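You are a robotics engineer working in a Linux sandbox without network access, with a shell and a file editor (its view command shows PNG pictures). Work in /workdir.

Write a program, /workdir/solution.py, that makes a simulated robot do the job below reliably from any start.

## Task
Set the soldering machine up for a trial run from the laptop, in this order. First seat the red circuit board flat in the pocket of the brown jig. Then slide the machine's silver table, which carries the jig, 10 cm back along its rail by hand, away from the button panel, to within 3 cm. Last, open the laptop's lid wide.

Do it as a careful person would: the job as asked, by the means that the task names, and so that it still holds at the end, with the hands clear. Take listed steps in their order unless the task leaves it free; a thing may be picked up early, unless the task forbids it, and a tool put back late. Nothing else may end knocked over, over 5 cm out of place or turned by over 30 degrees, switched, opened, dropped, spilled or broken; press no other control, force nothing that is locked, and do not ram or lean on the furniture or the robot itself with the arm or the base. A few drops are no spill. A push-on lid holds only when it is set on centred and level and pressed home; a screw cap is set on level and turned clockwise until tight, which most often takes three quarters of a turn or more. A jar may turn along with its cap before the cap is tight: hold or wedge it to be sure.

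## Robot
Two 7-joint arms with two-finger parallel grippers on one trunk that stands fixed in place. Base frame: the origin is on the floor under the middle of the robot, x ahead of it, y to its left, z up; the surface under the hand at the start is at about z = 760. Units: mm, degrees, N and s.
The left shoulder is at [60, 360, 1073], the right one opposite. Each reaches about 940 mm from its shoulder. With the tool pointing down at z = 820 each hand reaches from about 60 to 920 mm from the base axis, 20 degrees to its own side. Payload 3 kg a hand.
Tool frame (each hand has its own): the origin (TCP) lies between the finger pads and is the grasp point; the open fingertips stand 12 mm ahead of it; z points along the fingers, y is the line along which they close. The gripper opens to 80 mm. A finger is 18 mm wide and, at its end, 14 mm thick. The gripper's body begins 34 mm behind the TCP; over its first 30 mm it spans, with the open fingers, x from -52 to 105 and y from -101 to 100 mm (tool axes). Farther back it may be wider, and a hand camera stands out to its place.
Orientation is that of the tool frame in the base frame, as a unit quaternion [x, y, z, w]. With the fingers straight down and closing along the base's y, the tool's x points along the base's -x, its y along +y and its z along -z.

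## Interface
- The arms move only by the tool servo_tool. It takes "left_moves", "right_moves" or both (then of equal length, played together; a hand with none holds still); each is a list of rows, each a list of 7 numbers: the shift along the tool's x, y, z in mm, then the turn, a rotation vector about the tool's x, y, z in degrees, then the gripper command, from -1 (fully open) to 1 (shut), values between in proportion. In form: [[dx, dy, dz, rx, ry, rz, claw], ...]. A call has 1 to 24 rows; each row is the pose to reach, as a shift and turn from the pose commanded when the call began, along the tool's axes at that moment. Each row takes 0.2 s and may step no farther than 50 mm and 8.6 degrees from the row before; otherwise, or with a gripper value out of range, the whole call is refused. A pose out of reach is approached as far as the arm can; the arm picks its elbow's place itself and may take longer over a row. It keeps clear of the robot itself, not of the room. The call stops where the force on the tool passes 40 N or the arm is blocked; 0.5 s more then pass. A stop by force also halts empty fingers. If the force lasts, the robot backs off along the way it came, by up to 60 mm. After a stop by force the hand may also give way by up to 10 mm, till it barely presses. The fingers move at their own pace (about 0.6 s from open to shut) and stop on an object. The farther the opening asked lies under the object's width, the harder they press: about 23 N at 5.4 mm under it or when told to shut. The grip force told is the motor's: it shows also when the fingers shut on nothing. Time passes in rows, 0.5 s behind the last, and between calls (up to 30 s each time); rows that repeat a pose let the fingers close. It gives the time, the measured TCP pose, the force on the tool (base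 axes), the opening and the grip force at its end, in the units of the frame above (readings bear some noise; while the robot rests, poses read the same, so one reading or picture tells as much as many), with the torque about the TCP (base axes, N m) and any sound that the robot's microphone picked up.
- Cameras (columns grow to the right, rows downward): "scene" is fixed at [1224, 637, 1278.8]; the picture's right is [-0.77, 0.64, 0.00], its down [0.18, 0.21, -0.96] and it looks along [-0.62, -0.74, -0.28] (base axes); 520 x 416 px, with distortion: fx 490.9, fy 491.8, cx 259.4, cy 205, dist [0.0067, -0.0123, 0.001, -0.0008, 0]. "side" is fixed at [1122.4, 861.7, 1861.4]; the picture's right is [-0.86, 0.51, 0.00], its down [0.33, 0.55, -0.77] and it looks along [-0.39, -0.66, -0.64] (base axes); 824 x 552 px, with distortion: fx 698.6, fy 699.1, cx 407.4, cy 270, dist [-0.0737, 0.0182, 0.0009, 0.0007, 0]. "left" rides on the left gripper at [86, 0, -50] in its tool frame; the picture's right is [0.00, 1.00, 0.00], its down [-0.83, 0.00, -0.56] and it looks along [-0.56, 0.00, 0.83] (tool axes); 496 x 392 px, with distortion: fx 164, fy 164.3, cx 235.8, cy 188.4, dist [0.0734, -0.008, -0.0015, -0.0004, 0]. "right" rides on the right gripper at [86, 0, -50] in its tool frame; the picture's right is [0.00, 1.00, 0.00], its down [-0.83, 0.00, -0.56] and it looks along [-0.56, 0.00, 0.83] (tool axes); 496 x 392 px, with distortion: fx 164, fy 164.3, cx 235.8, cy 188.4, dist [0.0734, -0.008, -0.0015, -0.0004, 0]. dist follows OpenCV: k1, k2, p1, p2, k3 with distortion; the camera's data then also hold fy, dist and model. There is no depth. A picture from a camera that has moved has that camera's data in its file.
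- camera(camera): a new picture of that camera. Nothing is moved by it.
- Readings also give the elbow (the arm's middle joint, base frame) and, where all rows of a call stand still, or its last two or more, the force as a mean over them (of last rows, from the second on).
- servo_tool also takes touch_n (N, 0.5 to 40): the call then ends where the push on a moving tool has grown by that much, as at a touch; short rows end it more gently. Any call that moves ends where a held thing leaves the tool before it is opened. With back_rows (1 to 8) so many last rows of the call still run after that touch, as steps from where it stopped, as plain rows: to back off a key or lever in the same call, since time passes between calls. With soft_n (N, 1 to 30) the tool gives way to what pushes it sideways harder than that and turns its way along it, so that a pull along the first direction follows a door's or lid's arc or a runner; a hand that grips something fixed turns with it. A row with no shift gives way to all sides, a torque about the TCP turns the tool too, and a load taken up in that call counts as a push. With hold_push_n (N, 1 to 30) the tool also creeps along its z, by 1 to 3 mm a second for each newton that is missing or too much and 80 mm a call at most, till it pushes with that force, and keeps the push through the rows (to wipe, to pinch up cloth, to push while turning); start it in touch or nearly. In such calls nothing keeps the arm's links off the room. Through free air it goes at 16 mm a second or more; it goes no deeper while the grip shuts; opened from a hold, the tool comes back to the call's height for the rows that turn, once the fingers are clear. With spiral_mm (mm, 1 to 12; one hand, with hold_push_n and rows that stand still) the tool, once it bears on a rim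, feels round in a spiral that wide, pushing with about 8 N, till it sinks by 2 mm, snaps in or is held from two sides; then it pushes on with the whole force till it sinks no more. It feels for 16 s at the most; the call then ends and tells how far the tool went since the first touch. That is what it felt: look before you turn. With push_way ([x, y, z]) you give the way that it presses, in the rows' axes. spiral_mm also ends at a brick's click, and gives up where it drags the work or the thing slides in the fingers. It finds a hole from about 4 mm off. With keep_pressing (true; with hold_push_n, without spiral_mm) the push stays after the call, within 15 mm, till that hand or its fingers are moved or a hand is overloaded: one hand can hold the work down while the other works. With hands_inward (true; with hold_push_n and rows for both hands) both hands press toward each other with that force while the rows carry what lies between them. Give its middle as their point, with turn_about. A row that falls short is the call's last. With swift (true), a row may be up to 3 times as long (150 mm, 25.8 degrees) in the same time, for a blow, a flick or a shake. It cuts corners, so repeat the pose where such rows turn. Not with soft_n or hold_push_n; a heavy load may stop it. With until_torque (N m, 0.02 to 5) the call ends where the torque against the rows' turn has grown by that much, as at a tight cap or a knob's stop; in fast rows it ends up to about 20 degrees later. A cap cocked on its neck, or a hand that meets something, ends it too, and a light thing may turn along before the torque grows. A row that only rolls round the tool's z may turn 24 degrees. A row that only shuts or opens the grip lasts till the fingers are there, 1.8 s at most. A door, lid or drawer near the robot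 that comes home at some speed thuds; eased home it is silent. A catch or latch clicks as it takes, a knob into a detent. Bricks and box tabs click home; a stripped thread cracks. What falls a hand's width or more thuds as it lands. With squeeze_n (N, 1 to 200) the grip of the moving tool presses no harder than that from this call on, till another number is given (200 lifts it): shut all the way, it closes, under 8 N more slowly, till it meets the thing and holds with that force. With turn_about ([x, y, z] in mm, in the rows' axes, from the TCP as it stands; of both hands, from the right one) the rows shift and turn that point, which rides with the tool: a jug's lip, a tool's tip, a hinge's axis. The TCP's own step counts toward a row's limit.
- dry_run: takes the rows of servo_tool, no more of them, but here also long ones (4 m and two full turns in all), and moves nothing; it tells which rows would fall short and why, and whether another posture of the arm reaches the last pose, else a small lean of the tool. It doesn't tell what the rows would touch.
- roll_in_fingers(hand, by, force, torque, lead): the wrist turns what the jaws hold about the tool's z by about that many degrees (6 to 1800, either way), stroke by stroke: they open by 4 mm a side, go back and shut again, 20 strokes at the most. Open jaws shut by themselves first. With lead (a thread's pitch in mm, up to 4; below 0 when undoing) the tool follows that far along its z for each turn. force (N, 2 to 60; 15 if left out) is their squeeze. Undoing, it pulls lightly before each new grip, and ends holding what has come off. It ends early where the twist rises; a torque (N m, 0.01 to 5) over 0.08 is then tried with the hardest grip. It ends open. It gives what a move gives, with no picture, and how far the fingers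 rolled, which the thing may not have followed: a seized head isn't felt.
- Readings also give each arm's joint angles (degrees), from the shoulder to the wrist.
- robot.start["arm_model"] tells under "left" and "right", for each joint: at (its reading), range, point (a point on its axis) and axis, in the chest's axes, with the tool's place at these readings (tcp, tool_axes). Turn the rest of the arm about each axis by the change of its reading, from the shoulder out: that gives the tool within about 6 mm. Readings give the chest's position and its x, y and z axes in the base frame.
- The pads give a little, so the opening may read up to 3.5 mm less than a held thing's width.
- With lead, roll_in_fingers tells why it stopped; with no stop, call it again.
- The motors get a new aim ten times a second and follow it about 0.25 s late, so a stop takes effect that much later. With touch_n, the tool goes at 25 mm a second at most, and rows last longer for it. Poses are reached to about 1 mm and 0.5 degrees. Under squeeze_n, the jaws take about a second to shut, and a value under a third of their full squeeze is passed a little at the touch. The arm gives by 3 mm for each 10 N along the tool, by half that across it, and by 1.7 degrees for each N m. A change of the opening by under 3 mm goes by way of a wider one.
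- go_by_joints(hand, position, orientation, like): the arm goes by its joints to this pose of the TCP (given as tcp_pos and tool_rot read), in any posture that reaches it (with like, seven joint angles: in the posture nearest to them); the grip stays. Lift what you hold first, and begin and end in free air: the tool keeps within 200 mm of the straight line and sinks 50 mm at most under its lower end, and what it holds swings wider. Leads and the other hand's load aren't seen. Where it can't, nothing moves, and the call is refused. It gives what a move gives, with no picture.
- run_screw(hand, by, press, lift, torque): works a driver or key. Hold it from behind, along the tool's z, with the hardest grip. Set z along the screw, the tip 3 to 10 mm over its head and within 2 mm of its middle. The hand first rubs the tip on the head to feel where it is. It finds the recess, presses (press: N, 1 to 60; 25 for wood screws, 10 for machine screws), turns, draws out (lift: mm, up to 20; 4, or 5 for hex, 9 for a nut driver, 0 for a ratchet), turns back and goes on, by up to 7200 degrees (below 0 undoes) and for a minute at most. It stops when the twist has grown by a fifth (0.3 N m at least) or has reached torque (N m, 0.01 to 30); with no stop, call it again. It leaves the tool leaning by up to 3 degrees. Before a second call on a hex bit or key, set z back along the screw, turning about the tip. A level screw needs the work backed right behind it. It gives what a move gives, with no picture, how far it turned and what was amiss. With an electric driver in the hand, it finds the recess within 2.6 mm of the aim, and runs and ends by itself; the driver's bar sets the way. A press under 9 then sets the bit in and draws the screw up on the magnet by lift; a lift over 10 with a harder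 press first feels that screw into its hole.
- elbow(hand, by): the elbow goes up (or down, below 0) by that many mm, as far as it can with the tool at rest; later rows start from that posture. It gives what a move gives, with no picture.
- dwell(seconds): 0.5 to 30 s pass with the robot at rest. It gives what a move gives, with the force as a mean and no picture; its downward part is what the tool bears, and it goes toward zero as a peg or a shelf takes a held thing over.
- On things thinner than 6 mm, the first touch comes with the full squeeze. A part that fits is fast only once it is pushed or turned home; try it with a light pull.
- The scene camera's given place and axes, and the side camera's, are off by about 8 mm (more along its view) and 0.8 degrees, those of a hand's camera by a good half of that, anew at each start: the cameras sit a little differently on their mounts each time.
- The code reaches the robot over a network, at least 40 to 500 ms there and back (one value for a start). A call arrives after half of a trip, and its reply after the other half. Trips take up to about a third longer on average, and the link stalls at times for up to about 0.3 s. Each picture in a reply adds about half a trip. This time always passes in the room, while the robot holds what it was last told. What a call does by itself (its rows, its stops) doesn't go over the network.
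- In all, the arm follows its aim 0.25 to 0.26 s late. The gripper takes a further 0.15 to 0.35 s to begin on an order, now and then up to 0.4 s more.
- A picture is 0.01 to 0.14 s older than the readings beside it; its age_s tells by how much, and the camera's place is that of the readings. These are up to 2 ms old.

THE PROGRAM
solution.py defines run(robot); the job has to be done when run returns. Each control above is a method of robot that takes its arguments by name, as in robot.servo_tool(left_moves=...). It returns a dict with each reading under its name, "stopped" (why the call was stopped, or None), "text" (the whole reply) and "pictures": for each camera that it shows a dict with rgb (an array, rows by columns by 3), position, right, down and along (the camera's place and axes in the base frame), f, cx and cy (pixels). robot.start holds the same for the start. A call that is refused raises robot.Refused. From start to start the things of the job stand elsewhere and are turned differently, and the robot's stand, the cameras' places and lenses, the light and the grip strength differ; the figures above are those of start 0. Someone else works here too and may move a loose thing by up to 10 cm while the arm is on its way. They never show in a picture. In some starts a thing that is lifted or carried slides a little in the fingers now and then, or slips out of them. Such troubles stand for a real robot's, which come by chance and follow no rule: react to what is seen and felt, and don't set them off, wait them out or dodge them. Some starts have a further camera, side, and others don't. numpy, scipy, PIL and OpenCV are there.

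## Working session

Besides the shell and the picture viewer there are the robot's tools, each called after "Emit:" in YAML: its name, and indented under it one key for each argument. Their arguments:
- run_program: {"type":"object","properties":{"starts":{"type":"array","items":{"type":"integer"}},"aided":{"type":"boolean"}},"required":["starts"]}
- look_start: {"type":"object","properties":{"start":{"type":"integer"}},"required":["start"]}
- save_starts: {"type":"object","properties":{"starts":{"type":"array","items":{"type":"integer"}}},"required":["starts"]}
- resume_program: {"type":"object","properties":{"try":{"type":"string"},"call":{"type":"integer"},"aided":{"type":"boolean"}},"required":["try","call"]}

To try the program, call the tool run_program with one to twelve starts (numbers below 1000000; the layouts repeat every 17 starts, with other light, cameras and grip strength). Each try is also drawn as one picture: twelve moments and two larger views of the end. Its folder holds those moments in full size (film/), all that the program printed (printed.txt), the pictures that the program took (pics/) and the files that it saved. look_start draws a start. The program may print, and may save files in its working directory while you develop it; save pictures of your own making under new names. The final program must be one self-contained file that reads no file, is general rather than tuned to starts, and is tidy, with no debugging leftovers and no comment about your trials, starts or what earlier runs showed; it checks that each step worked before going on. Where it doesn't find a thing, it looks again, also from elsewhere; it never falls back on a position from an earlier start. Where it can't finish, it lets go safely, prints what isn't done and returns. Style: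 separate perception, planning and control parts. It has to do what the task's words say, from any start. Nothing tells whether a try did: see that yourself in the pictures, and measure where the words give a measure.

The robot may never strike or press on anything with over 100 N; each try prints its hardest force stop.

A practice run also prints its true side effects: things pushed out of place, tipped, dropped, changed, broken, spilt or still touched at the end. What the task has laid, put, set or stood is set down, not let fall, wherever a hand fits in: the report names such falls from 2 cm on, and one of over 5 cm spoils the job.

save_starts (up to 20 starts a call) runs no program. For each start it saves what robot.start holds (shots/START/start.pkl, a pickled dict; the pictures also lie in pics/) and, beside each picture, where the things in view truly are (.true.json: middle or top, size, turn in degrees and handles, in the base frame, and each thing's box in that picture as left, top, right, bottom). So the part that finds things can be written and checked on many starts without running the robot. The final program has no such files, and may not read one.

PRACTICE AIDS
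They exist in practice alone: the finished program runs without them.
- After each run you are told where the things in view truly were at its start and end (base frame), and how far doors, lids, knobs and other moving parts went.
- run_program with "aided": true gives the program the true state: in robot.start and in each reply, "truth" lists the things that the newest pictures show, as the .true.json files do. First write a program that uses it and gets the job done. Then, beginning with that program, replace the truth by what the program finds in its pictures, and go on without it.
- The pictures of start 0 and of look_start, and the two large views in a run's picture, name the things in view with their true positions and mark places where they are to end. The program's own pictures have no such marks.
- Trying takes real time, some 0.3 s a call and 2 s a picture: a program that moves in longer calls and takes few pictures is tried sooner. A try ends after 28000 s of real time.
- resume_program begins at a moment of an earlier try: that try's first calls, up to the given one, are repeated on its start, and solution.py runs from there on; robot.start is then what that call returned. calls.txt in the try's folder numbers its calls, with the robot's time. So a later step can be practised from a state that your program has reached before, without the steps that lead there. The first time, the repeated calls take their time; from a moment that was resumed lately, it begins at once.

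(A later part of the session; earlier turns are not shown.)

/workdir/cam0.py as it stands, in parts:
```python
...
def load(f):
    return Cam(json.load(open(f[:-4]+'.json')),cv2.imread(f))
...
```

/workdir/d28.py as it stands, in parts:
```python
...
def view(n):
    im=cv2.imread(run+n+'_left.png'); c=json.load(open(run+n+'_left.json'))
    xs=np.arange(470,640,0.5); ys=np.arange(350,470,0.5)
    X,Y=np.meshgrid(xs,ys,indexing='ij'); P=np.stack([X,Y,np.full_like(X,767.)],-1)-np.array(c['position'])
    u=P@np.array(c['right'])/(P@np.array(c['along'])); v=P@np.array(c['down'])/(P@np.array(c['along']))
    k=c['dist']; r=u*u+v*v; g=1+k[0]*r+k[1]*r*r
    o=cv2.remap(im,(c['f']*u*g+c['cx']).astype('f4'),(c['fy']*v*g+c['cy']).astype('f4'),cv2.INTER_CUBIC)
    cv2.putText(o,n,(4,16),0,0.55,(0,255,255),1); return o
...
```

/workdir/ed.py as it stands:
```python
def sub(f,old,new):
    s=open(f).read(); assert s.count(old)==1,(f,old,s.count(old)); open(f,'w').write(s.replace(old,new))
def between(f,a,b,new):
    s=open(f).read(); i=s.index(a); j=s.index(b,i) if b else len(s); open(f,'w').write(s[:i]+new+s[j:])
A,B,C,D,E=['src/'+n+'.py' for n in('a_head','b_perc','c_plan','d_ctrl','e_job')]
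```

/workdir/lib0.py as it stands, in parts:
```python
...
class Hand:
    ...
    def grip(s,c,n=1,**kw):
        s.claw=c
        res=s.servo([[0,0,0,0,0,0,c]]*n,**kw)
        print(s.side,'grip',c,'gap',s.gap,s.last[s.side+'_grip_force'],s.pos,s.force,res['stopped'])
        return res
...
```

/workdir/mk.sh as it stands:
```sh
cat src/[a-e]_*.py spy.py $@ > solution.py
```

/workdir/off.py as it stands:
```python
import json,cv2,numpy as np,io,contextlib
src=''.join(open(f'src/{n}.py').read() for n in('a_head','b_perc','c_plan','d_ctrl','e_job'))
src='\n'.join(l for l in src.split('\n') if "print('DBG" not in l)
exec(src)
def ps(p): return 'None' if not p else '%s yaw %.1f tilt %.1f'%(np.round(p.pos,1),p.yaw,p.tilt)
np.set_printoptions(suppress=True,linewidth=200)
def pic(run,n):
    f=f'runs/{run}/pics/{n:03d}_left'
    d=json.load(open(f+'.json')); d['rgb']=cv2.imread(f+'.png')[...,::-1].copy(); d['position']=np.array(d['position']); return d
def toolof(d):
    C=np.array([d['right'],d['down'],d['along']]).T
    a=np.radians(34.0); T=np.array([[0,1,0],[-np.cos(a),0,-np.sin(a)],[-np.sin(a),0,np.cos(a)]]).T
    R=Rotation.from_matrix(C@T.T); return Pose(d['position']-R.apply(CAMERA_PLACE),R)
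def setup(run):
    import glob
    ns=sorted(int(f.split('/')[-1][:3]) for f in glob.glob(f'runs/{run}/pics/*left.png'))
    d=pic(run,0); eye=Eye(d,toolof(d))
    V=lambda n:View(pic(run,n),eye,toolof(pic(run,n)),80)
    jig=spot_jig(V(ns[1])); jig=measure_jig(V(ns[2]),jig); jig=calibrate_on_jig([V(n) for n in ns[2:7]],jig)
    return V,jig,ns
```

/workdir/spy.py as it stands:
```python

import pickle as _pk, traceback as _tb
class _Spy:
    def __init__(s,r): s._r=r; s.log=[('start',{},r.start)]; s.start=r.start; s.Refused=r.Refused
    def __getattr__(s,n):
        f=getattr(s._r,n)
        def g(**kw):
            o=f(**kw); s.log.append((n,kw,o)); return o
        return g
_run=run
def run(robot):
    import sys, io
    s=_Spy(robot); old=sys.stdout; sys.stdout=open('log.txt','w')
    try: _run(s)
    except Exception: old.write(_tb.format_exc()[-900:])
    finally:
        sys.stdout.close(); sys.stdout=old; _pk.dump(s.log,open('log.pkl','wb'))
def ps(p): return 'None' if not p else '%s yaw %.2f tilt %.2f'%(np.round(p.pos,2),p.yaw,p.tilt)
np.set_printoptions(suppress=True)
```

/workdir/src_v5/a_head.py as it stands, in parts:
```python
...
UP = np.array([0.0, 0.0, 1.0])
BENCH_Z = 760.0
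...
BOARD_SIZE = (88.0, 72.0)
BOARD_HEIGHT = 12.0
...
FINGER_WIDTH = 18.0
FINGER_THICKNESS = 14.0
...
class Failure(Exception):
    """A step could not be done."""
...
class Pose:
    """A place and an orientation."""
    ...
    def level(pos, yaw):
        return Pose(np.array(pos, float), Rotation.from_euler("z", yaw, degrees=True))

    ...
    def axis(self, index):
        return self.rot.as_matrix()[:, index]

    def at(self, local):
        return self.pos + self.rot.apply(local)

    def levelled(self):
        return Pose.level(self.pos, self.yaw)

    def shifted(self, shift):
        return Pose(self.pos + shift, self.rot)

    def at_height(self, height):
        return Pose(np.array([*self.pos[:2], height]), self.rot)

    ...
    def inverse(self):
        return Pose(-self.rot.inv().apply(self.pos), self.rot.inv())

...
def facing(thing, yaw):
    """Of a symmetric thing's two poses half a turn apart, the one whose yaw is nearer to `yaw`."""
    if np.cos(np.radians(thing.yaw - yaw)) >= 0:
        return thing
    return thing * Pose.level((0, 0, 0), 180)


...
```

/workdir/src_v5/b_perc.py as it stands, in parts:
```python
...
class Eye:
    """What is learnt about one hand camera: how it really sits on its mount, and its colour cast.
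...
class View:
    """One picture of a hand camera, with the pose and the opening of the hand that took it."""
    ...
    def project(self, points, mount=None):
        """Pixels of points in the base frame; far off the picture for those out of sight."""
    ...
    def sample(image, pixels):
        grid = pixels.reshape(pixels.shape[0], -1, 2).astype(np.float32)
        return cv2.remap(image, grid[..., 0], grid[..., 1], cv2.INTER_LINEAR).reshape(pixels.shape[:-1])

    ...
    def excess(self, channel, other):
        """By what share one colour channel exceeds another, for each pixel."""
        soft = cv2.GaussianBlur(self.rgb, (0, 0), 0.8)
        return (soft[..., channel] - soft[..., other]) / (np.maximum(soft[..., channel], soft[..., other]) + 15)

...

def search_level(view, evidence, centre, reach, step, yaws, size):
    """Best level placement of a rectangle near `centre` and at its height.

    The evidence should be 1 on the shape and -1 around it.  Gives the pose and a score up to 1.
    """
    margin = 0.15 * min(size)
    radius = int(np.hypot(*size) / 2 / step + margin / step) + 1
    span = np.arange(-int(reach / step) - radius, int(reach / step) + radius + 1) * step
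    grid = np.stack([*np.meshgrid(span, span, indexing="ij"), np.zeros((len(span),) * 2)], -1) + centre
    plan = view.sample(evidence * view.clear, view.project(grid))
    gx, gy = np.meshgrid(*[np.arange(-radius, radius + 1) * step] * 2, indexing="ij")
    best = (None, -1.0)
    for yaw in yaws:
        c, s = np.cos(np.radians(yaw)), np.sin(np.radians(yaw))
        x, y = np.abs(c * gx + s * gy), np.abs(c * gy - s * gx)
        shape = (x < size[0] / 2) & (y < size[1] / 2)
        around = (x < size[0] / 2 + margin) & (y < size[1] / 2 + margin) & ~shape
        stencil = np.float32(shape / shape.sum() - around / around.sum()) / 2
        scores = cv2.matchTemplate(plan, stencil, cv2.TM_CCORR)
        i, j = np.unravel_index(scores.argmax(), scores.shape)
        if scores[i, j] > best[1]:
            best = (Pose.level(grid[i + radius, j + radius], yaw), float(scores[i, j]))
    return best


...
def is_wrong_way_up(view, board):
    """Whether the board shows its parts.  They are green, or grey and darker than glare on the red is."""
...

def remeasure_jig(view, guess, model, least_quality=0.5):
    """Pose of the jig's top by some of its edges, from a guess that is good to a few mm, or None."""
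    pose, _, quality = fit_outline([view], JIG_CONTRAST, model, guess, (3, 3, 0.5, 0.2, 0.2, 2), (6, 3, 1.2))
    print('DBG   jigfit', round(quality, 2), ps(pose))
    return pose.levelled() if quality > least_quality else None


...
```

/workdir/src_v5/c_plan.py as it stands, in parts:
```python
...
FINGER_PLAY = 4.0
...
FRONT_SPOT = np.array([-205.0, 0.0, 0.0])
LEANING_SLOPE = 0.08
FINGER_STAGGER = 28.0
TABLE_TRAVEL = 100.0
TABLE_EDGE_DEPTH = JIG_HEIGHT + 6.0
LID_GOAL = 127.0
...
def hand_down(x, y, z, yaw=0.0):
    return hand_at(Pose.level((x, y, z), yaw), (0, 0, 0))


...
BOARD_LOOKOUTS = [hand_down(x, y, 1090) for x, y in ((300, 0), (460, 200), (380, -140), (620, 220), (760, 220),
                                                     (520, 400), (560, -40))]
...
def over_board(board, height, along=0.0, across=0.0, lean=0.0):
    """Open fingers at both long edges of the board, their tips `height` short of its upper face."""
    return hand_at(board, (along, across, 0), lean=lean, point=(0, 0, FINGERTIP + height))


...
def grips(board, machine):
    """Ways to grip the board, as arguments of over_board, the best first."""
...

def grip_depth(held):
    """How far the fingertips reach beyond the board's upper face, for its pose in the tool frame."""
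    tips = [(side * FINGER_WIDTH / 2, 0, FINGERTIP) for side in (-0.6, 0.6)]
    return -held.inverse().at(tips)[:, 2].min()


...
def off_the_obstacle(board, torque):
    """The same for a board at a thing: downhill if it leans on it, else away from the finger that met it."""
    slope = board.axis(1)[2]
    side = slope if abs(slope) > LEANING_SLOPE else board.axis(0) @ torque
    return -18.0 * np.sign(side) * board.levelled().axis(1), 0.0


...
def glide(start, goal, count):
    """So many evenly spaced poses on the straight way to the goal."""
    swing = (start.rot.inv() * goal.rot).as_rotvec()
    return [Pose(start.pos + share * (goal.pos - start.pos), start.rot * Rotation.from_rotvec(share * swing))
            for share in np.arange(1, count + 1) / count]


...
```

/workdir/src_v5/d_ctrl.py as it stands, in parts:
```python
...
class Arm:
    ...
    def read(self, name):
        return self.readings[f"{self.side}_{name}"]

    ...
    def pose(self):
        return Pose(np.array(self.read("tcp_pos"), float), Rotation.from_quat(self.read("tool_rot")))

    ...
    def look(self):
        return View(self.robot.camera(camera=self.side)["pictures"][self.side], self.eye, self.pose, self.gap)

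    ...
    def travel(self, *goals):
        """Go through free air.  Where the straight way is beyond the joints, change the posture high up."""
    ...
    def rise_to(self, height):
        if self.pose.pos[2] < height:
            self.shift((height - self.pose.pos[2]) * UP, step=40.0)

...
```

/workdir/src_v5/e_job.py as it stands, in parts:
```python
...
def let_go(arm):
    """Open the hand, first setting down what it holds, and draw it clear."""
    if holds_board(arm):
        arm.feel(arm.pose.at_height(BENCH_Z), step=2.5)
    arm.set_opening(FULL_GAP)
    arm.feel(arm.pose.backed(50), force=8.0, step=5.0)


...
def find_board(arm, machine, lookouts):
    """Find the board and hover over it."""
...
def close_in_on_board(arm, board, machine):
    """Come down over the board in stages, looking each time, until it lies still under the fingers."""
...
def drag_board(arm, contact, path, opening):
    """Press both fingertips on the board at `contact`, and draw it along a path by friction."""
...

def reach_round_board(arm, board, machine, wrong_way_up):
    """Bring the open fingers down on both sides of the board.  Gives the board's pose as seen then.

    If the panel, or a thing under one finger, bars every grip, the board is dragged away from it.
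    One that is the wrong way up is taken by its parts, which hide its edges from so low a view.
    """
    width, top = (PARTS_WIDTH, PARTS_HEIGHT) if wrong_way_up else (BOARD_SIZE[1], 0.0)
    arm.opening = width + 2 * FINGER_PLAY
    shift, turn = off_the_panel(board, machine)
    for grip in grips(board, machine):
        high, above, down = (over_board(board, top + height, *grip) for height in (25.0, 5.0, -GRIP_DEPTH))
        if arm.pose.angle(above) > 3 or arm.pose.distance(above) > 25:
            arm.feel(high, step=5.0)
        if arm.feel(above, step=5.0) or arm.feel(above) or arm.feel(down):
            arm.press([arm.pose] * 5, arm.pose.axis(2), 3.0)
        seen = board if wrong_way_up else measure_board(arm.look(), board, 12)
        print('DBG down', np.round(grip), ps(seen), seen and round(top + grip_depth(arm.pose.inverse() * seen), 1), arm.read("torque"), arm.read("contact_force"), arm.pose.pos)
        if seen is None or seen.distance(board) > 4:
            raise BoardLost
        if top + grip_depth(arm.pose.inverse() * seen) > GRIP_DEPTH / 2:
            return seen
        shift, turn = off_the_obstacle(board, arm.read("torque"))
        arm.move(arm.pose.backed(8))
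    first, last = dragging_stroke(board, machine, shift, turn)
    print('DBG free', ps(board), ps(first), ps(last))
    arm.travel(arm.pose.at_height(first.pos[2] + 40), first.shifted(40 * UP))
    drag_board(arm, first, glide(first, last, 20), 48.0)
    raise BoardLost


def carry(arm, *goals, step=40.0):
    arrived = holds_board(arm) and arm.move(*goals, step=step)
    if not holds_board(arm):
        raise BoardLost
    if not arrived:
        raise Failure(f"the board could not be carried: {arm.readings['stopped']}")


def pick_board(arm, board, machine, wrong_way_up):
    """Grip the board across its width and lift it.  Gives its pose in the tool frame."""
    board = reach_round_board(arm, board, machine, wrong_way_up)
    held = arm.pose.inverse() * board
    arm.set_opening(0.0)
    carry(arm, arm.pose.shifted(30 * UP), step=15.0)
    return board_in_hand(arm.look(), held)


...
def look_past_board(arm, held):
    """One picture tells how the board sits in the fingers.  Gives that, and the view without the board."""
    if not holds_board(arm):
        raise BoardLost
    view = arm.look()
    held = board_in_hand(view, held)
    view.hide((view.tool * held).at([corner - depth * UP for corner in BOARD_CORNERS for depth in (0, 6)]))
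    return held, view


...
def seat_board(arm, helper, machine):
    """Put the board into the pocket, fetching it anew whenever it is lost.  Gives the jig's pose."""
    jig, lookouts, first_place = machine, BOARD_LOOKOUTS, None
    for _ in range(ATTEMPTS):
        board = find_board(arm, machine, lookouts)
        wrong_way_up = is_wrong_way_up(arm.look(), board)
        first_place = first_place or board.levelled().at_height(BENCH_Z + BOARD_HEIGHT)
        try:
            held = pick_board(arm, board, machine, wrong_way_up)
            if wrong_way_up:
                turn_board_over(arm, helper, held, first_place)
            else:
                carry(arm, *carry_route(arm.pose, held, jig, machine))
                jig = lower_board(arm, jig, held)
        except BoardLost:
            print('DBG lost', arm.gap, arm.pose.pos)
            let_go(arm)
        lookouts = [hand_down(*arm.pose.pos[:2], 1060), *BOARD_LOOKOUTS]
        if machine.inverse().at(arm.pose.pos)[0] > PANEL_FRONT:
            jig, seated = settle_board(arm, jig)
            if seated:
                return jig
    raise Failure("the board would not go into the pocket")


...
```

View /workdir/v/a.png

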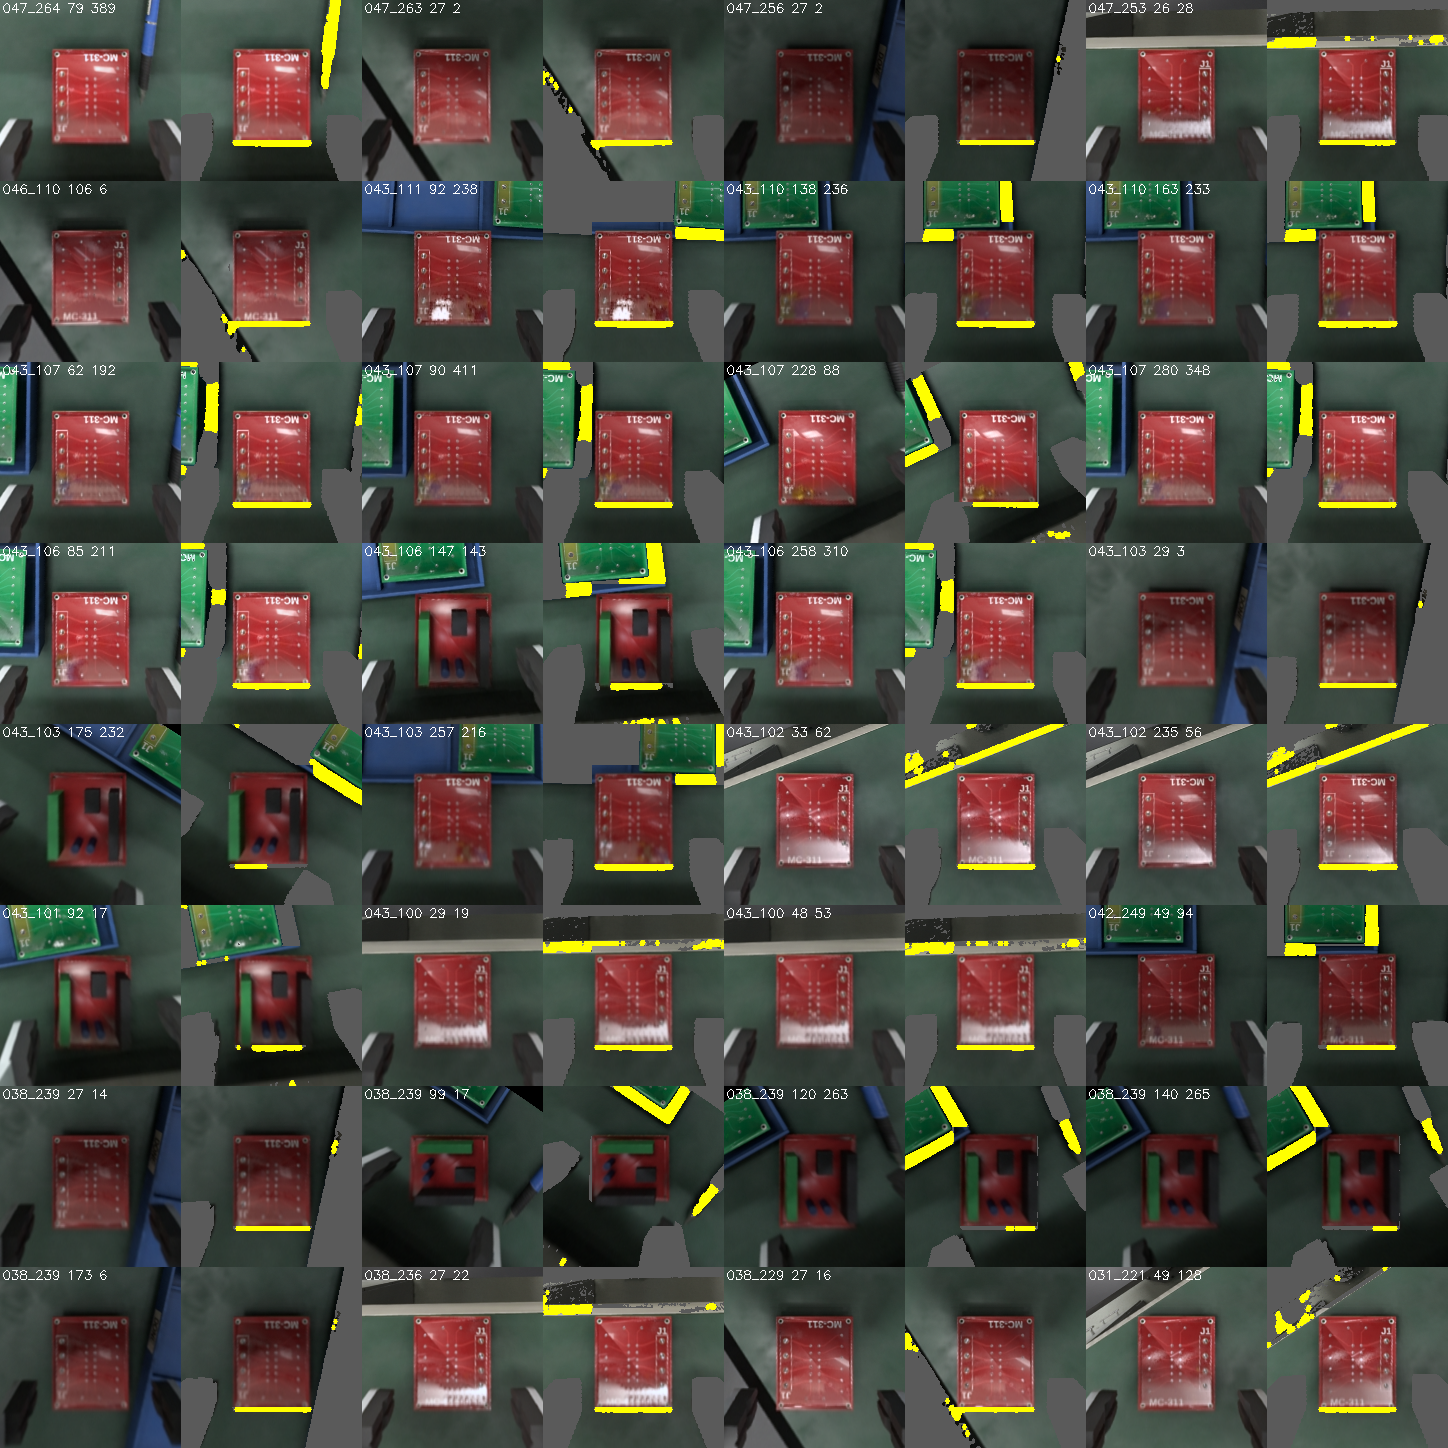

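```bash
cd /workdir && cat > p1.py <<'E'
from ed import *
sub(B,'''def remeasure_jig(view, guess, model''','''def clutter_beside(view, board):
    """Thin things, such as a pen, beside the long edges of a board that lies flat on the green bench.

    Gives a point in the board's frame for each square millimetre that they cover.
    """
    if board.tilt > 4.0 or board.pos[2] > BENCH_Z + BOARD_HEIGHT + 4.0:
        return np.zeros((0, 3))
    span = np.arange(-90.0, 91.0)
    grid = np.stack(np.meshgrid(span, span, BENCH_Z + 5.0 - board.pos[2]), -1)[:, :, 0]
    pixels = view.project(board.at(grid.reshape(-1, 3))).reshape(*grid.shape[:2], 2)
    over_red, over_blue, clear = (view.sample(image, pixels)
                                  for image in (view.excess(1, 0), view.excess(1, 2), view.clear))
    outside, seen = np.abs(grid[..., :2]) > np.array(BOARD_SIZE) / 2 + 5.0, clear > 0.99
    green = over_red + over_blue
    bare = seen & (green > 0.3 * np.median(green[outside.any(-1)])) & (over_blue > -0.1)
    covered = outside.any(-1) & ~bare
    return grid[wider_than(covered & seen & ~wider_than(covered, 17), 5) & outside[..., 1]]


def remeasure_jig(view, guess, model''')
sub(B,'''def search_level(view''','''def wider_than(mask, width):
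    """The parts of a mask that a disc of this width fits into."""
    disc = cv2.getStructuringElement(cv2.MORPH_ELLIPSE, (width, width))
    return cv2.morphologyEx(np.uint8(mask), cv2.MORPH_OPEN, disc) > 0


def search_level(view''')
sub(C,'''def grip_depth(held):''','''def under_fingers(clutter, along):
    """The points of the clutter that the fingers of a grip would come down on, or too near to."""
    room = (FINGER_WIDTH / 2 + 12.0, BOARD_SIZE[1] / 2 + FINGER_PLAY + FINGER_THICKNESS + 4.0)
    return clutter[(np.abs(clutter[:, :2] - (along, 0.0)) < room).all(1)]


def grip_depth(held):''')
sub(C,'''    return -18.0 * np.sign(side) * board.levelled().axis(1), 0.0
''','''    return -SIDESTEP * np.sign(side) * board.levelled().axis(1), 0.0


def off_the_clutter(board, clutter):
    """The same for a board with clutter where the fingers would go: straight away from that."""
    way = board.rot.apply(clutter.mean(0)) * (1, 1, 0)
    return -SIDESTEP * way / np.linalg.norm(way), 0.0
''')
sub(C,'LEANING_SLOPE = 0.08\n','LEANING_SLOPE = 0.08\nCLUTTER_AREA = 20\nSIDESTEP = 18.0\n')
sub(E,'def reach_round_board(arm, board, machine, wrong_way_up):','def reach_round_board(arm, board, machine, wrong_way_up, clutter):')
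sub(E,'If the panel, or a thing under one finger, bars every grip, the board is dragged away from it.','If the panel, or a thing seen or felt under a finger, bars every grip, the board is dragged away from it.')
sub(E,'''    for grip in grips(board, machine):
''','''    for grip in grips(board, machine):
        if len(under_fingers(clutter, grip[0])) > CLUTTER_AREA:
            print('DBG clutter', grip, len(under_fingers(clutter, grip[0])))
            shift, turn = off_the_clutter(board, under_fingers(clutter, 0.0))
            continue
''')
sub(E,'def pick_board(arm, board, machine, wrong_way_up):','def pick_board(arm, board, machine, wrong_way_up, clutter):')
sub(E,'reach_round_board(arm, board, machine, wrong_way_up)\n','reach_round_board(arm, board, machine, wrong_way_up, clutter)\n')
sub(E,'        wrong_way_up = is_wrong_way_up(arm.look(), board)\n','        view = arm.look()\n        wrong_way_up = is_wrong_way_up(view, board)\n')
sub(E,'held = pick_board(arm, board, machine, wrong_way_up)','held = pick_board(arm, board, machine, wrong_way_up, clutter_beside(view, board))')
E
python3 p1.py && cat > d31.py <<'E'
import pickle
exec(open('off.py').read())
res=pickle.load(open('hover.pkl','rb')); eyes={}; n0=0
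for run,n,p,q,z in res:
    b=Pose(p,Rotation.from_quat(q))
    if run not in eyes:
        d=pic(run,0); eyes[run]=Eye(d,toolof(d)); eyes[run].mount=np.full(6,1e-9)
    d=pic(run,n); v=View(d,eyes[run],toolof(d),80)
    v.camera=v.camera.shifted((z-p[2])*UP); b=b.at_height(z)
    P=clutter_beside(v,b); n0+=1
    c=[len(under_fingers(P,a)) for a in (0,20,-20,32,-32)]
    if c[0]: print(run,n,c,ps(b))
print(n0)
E
python3 d31.py
```

```text
047_start264 79 [132, 7, 233, 0, 218] [606.6 361.4 773.6] yaw -1.3 tilt 0.5
043_start107 62 [2, 0, 61, 0, 102] [574.  183.  772.3] yaw 1.0 tilt 0.7
043_start107 90 [55, 0, 340, 0, 497] [571.8 169.5 774.7] yaw 0.4 tilt 0.8
043_start107 280 [52, 0, 271, 0, 403] [572.8 173.2 774.3] yaw 0.4 tilt 0.8
027_start166 216 [344, 233, 166, 123, 78] [522.8 315.5 775.3] yaw 9.4 tilt 2.8
311
```

```bash
cd /workdir && cat > p2.py <<'E'
from ed import *
sub(C,'''straight away from that."""
    way = board.rot.apply(clutter.mean(0)) * (1, 1, 0)
''','''away from its nearest point."""
    way = board.rot.apply(min(clutter, key=np.linalg.norm)) * (1, 1, 0)
''')
sub(E,'off_the_clutter(board, under_fingers(clutter, 0.0))','off_the_clutter(board, clutter)')
E
python3 p2.py && cat > stress11.py <<'E'

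# ---- dev only: lay the board close beside the pen; no table, no laptop
import random as _rnd
_seat=seat_board
def _tr(arm,machine):
    arm.rise_to(1060); arm.travel(hand_down(520,machine.pos[1]+20,1100))
    return {('board' if t['name']=='circuit board' and t['size'][2]==12 else t['name']):t for t in arm.robot.camera(camera='left').get('truth',[])}
def _st(T): return [(n[:5],T[n]['centre'],T[n]['yaw'],T[n]['tilt']) for n in('board','blue board tray','pen') if n in T]
def seat_board(arm,helper,machine):
    T=_tr(arm,machine); R=_rnd.Random(int(arm.eye.gains[0]*1e7))
    pen=facing(Pose.level((*T['pen']['centre'][:2],772),T['pen']['yaw']),0)
    yaw=R.uniform(-20,20); gap=R.uniform(5,14); x=R.uniform(0,60)
    half=36*np.cos(np.radians(yaw))+44*abs(np.sin(np.radians(yaw)))
    goal=pen*Pose.level((x,-5-gap-half,0),yaw); first=goal.shifted(-26*pen.axis(1))
    for _ in range(4):
        try:
            board=find_board(arm,machine,BOARD_LOOKOUTS)
            held=pick_board(arm,board,machine,False,np.zeros((0,3)))
            laid=first*held.inverse()
            carry(arm,arm.pose.at_height(830),laid.at_height(830),laid.shifted(12*UP)); let_go(arm); break
        except BoardLost: print('DBG lost0'); let_go(arm)
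    b=close_in_on_board(arm,first,machine)
    c=over_board(b,0); drag_board(arm,c,glide(c,c.shifted((goal.pos-b.pos)*(1,1,0)),20),48.0)
    print('DBG ---- staged',round(x),round(gap),round(yaw),_st(_tr(arm,machine)))
    global BOARD_LOOKOUTS_
    BOARD_LOOKOUTS.insert(0,hand_down(*goal.pos[:2],1060))
    try: return _seat(arm,helper,machine)
    finally: print('DBG ---- end',_st(_tr(arm,machine)))
def slide_table(arm,machine,jig): raise Failure('stress end')
E
sh mk.sh stress11.py && python3 -c "import solution" && echo ok
```

```text
ok
```

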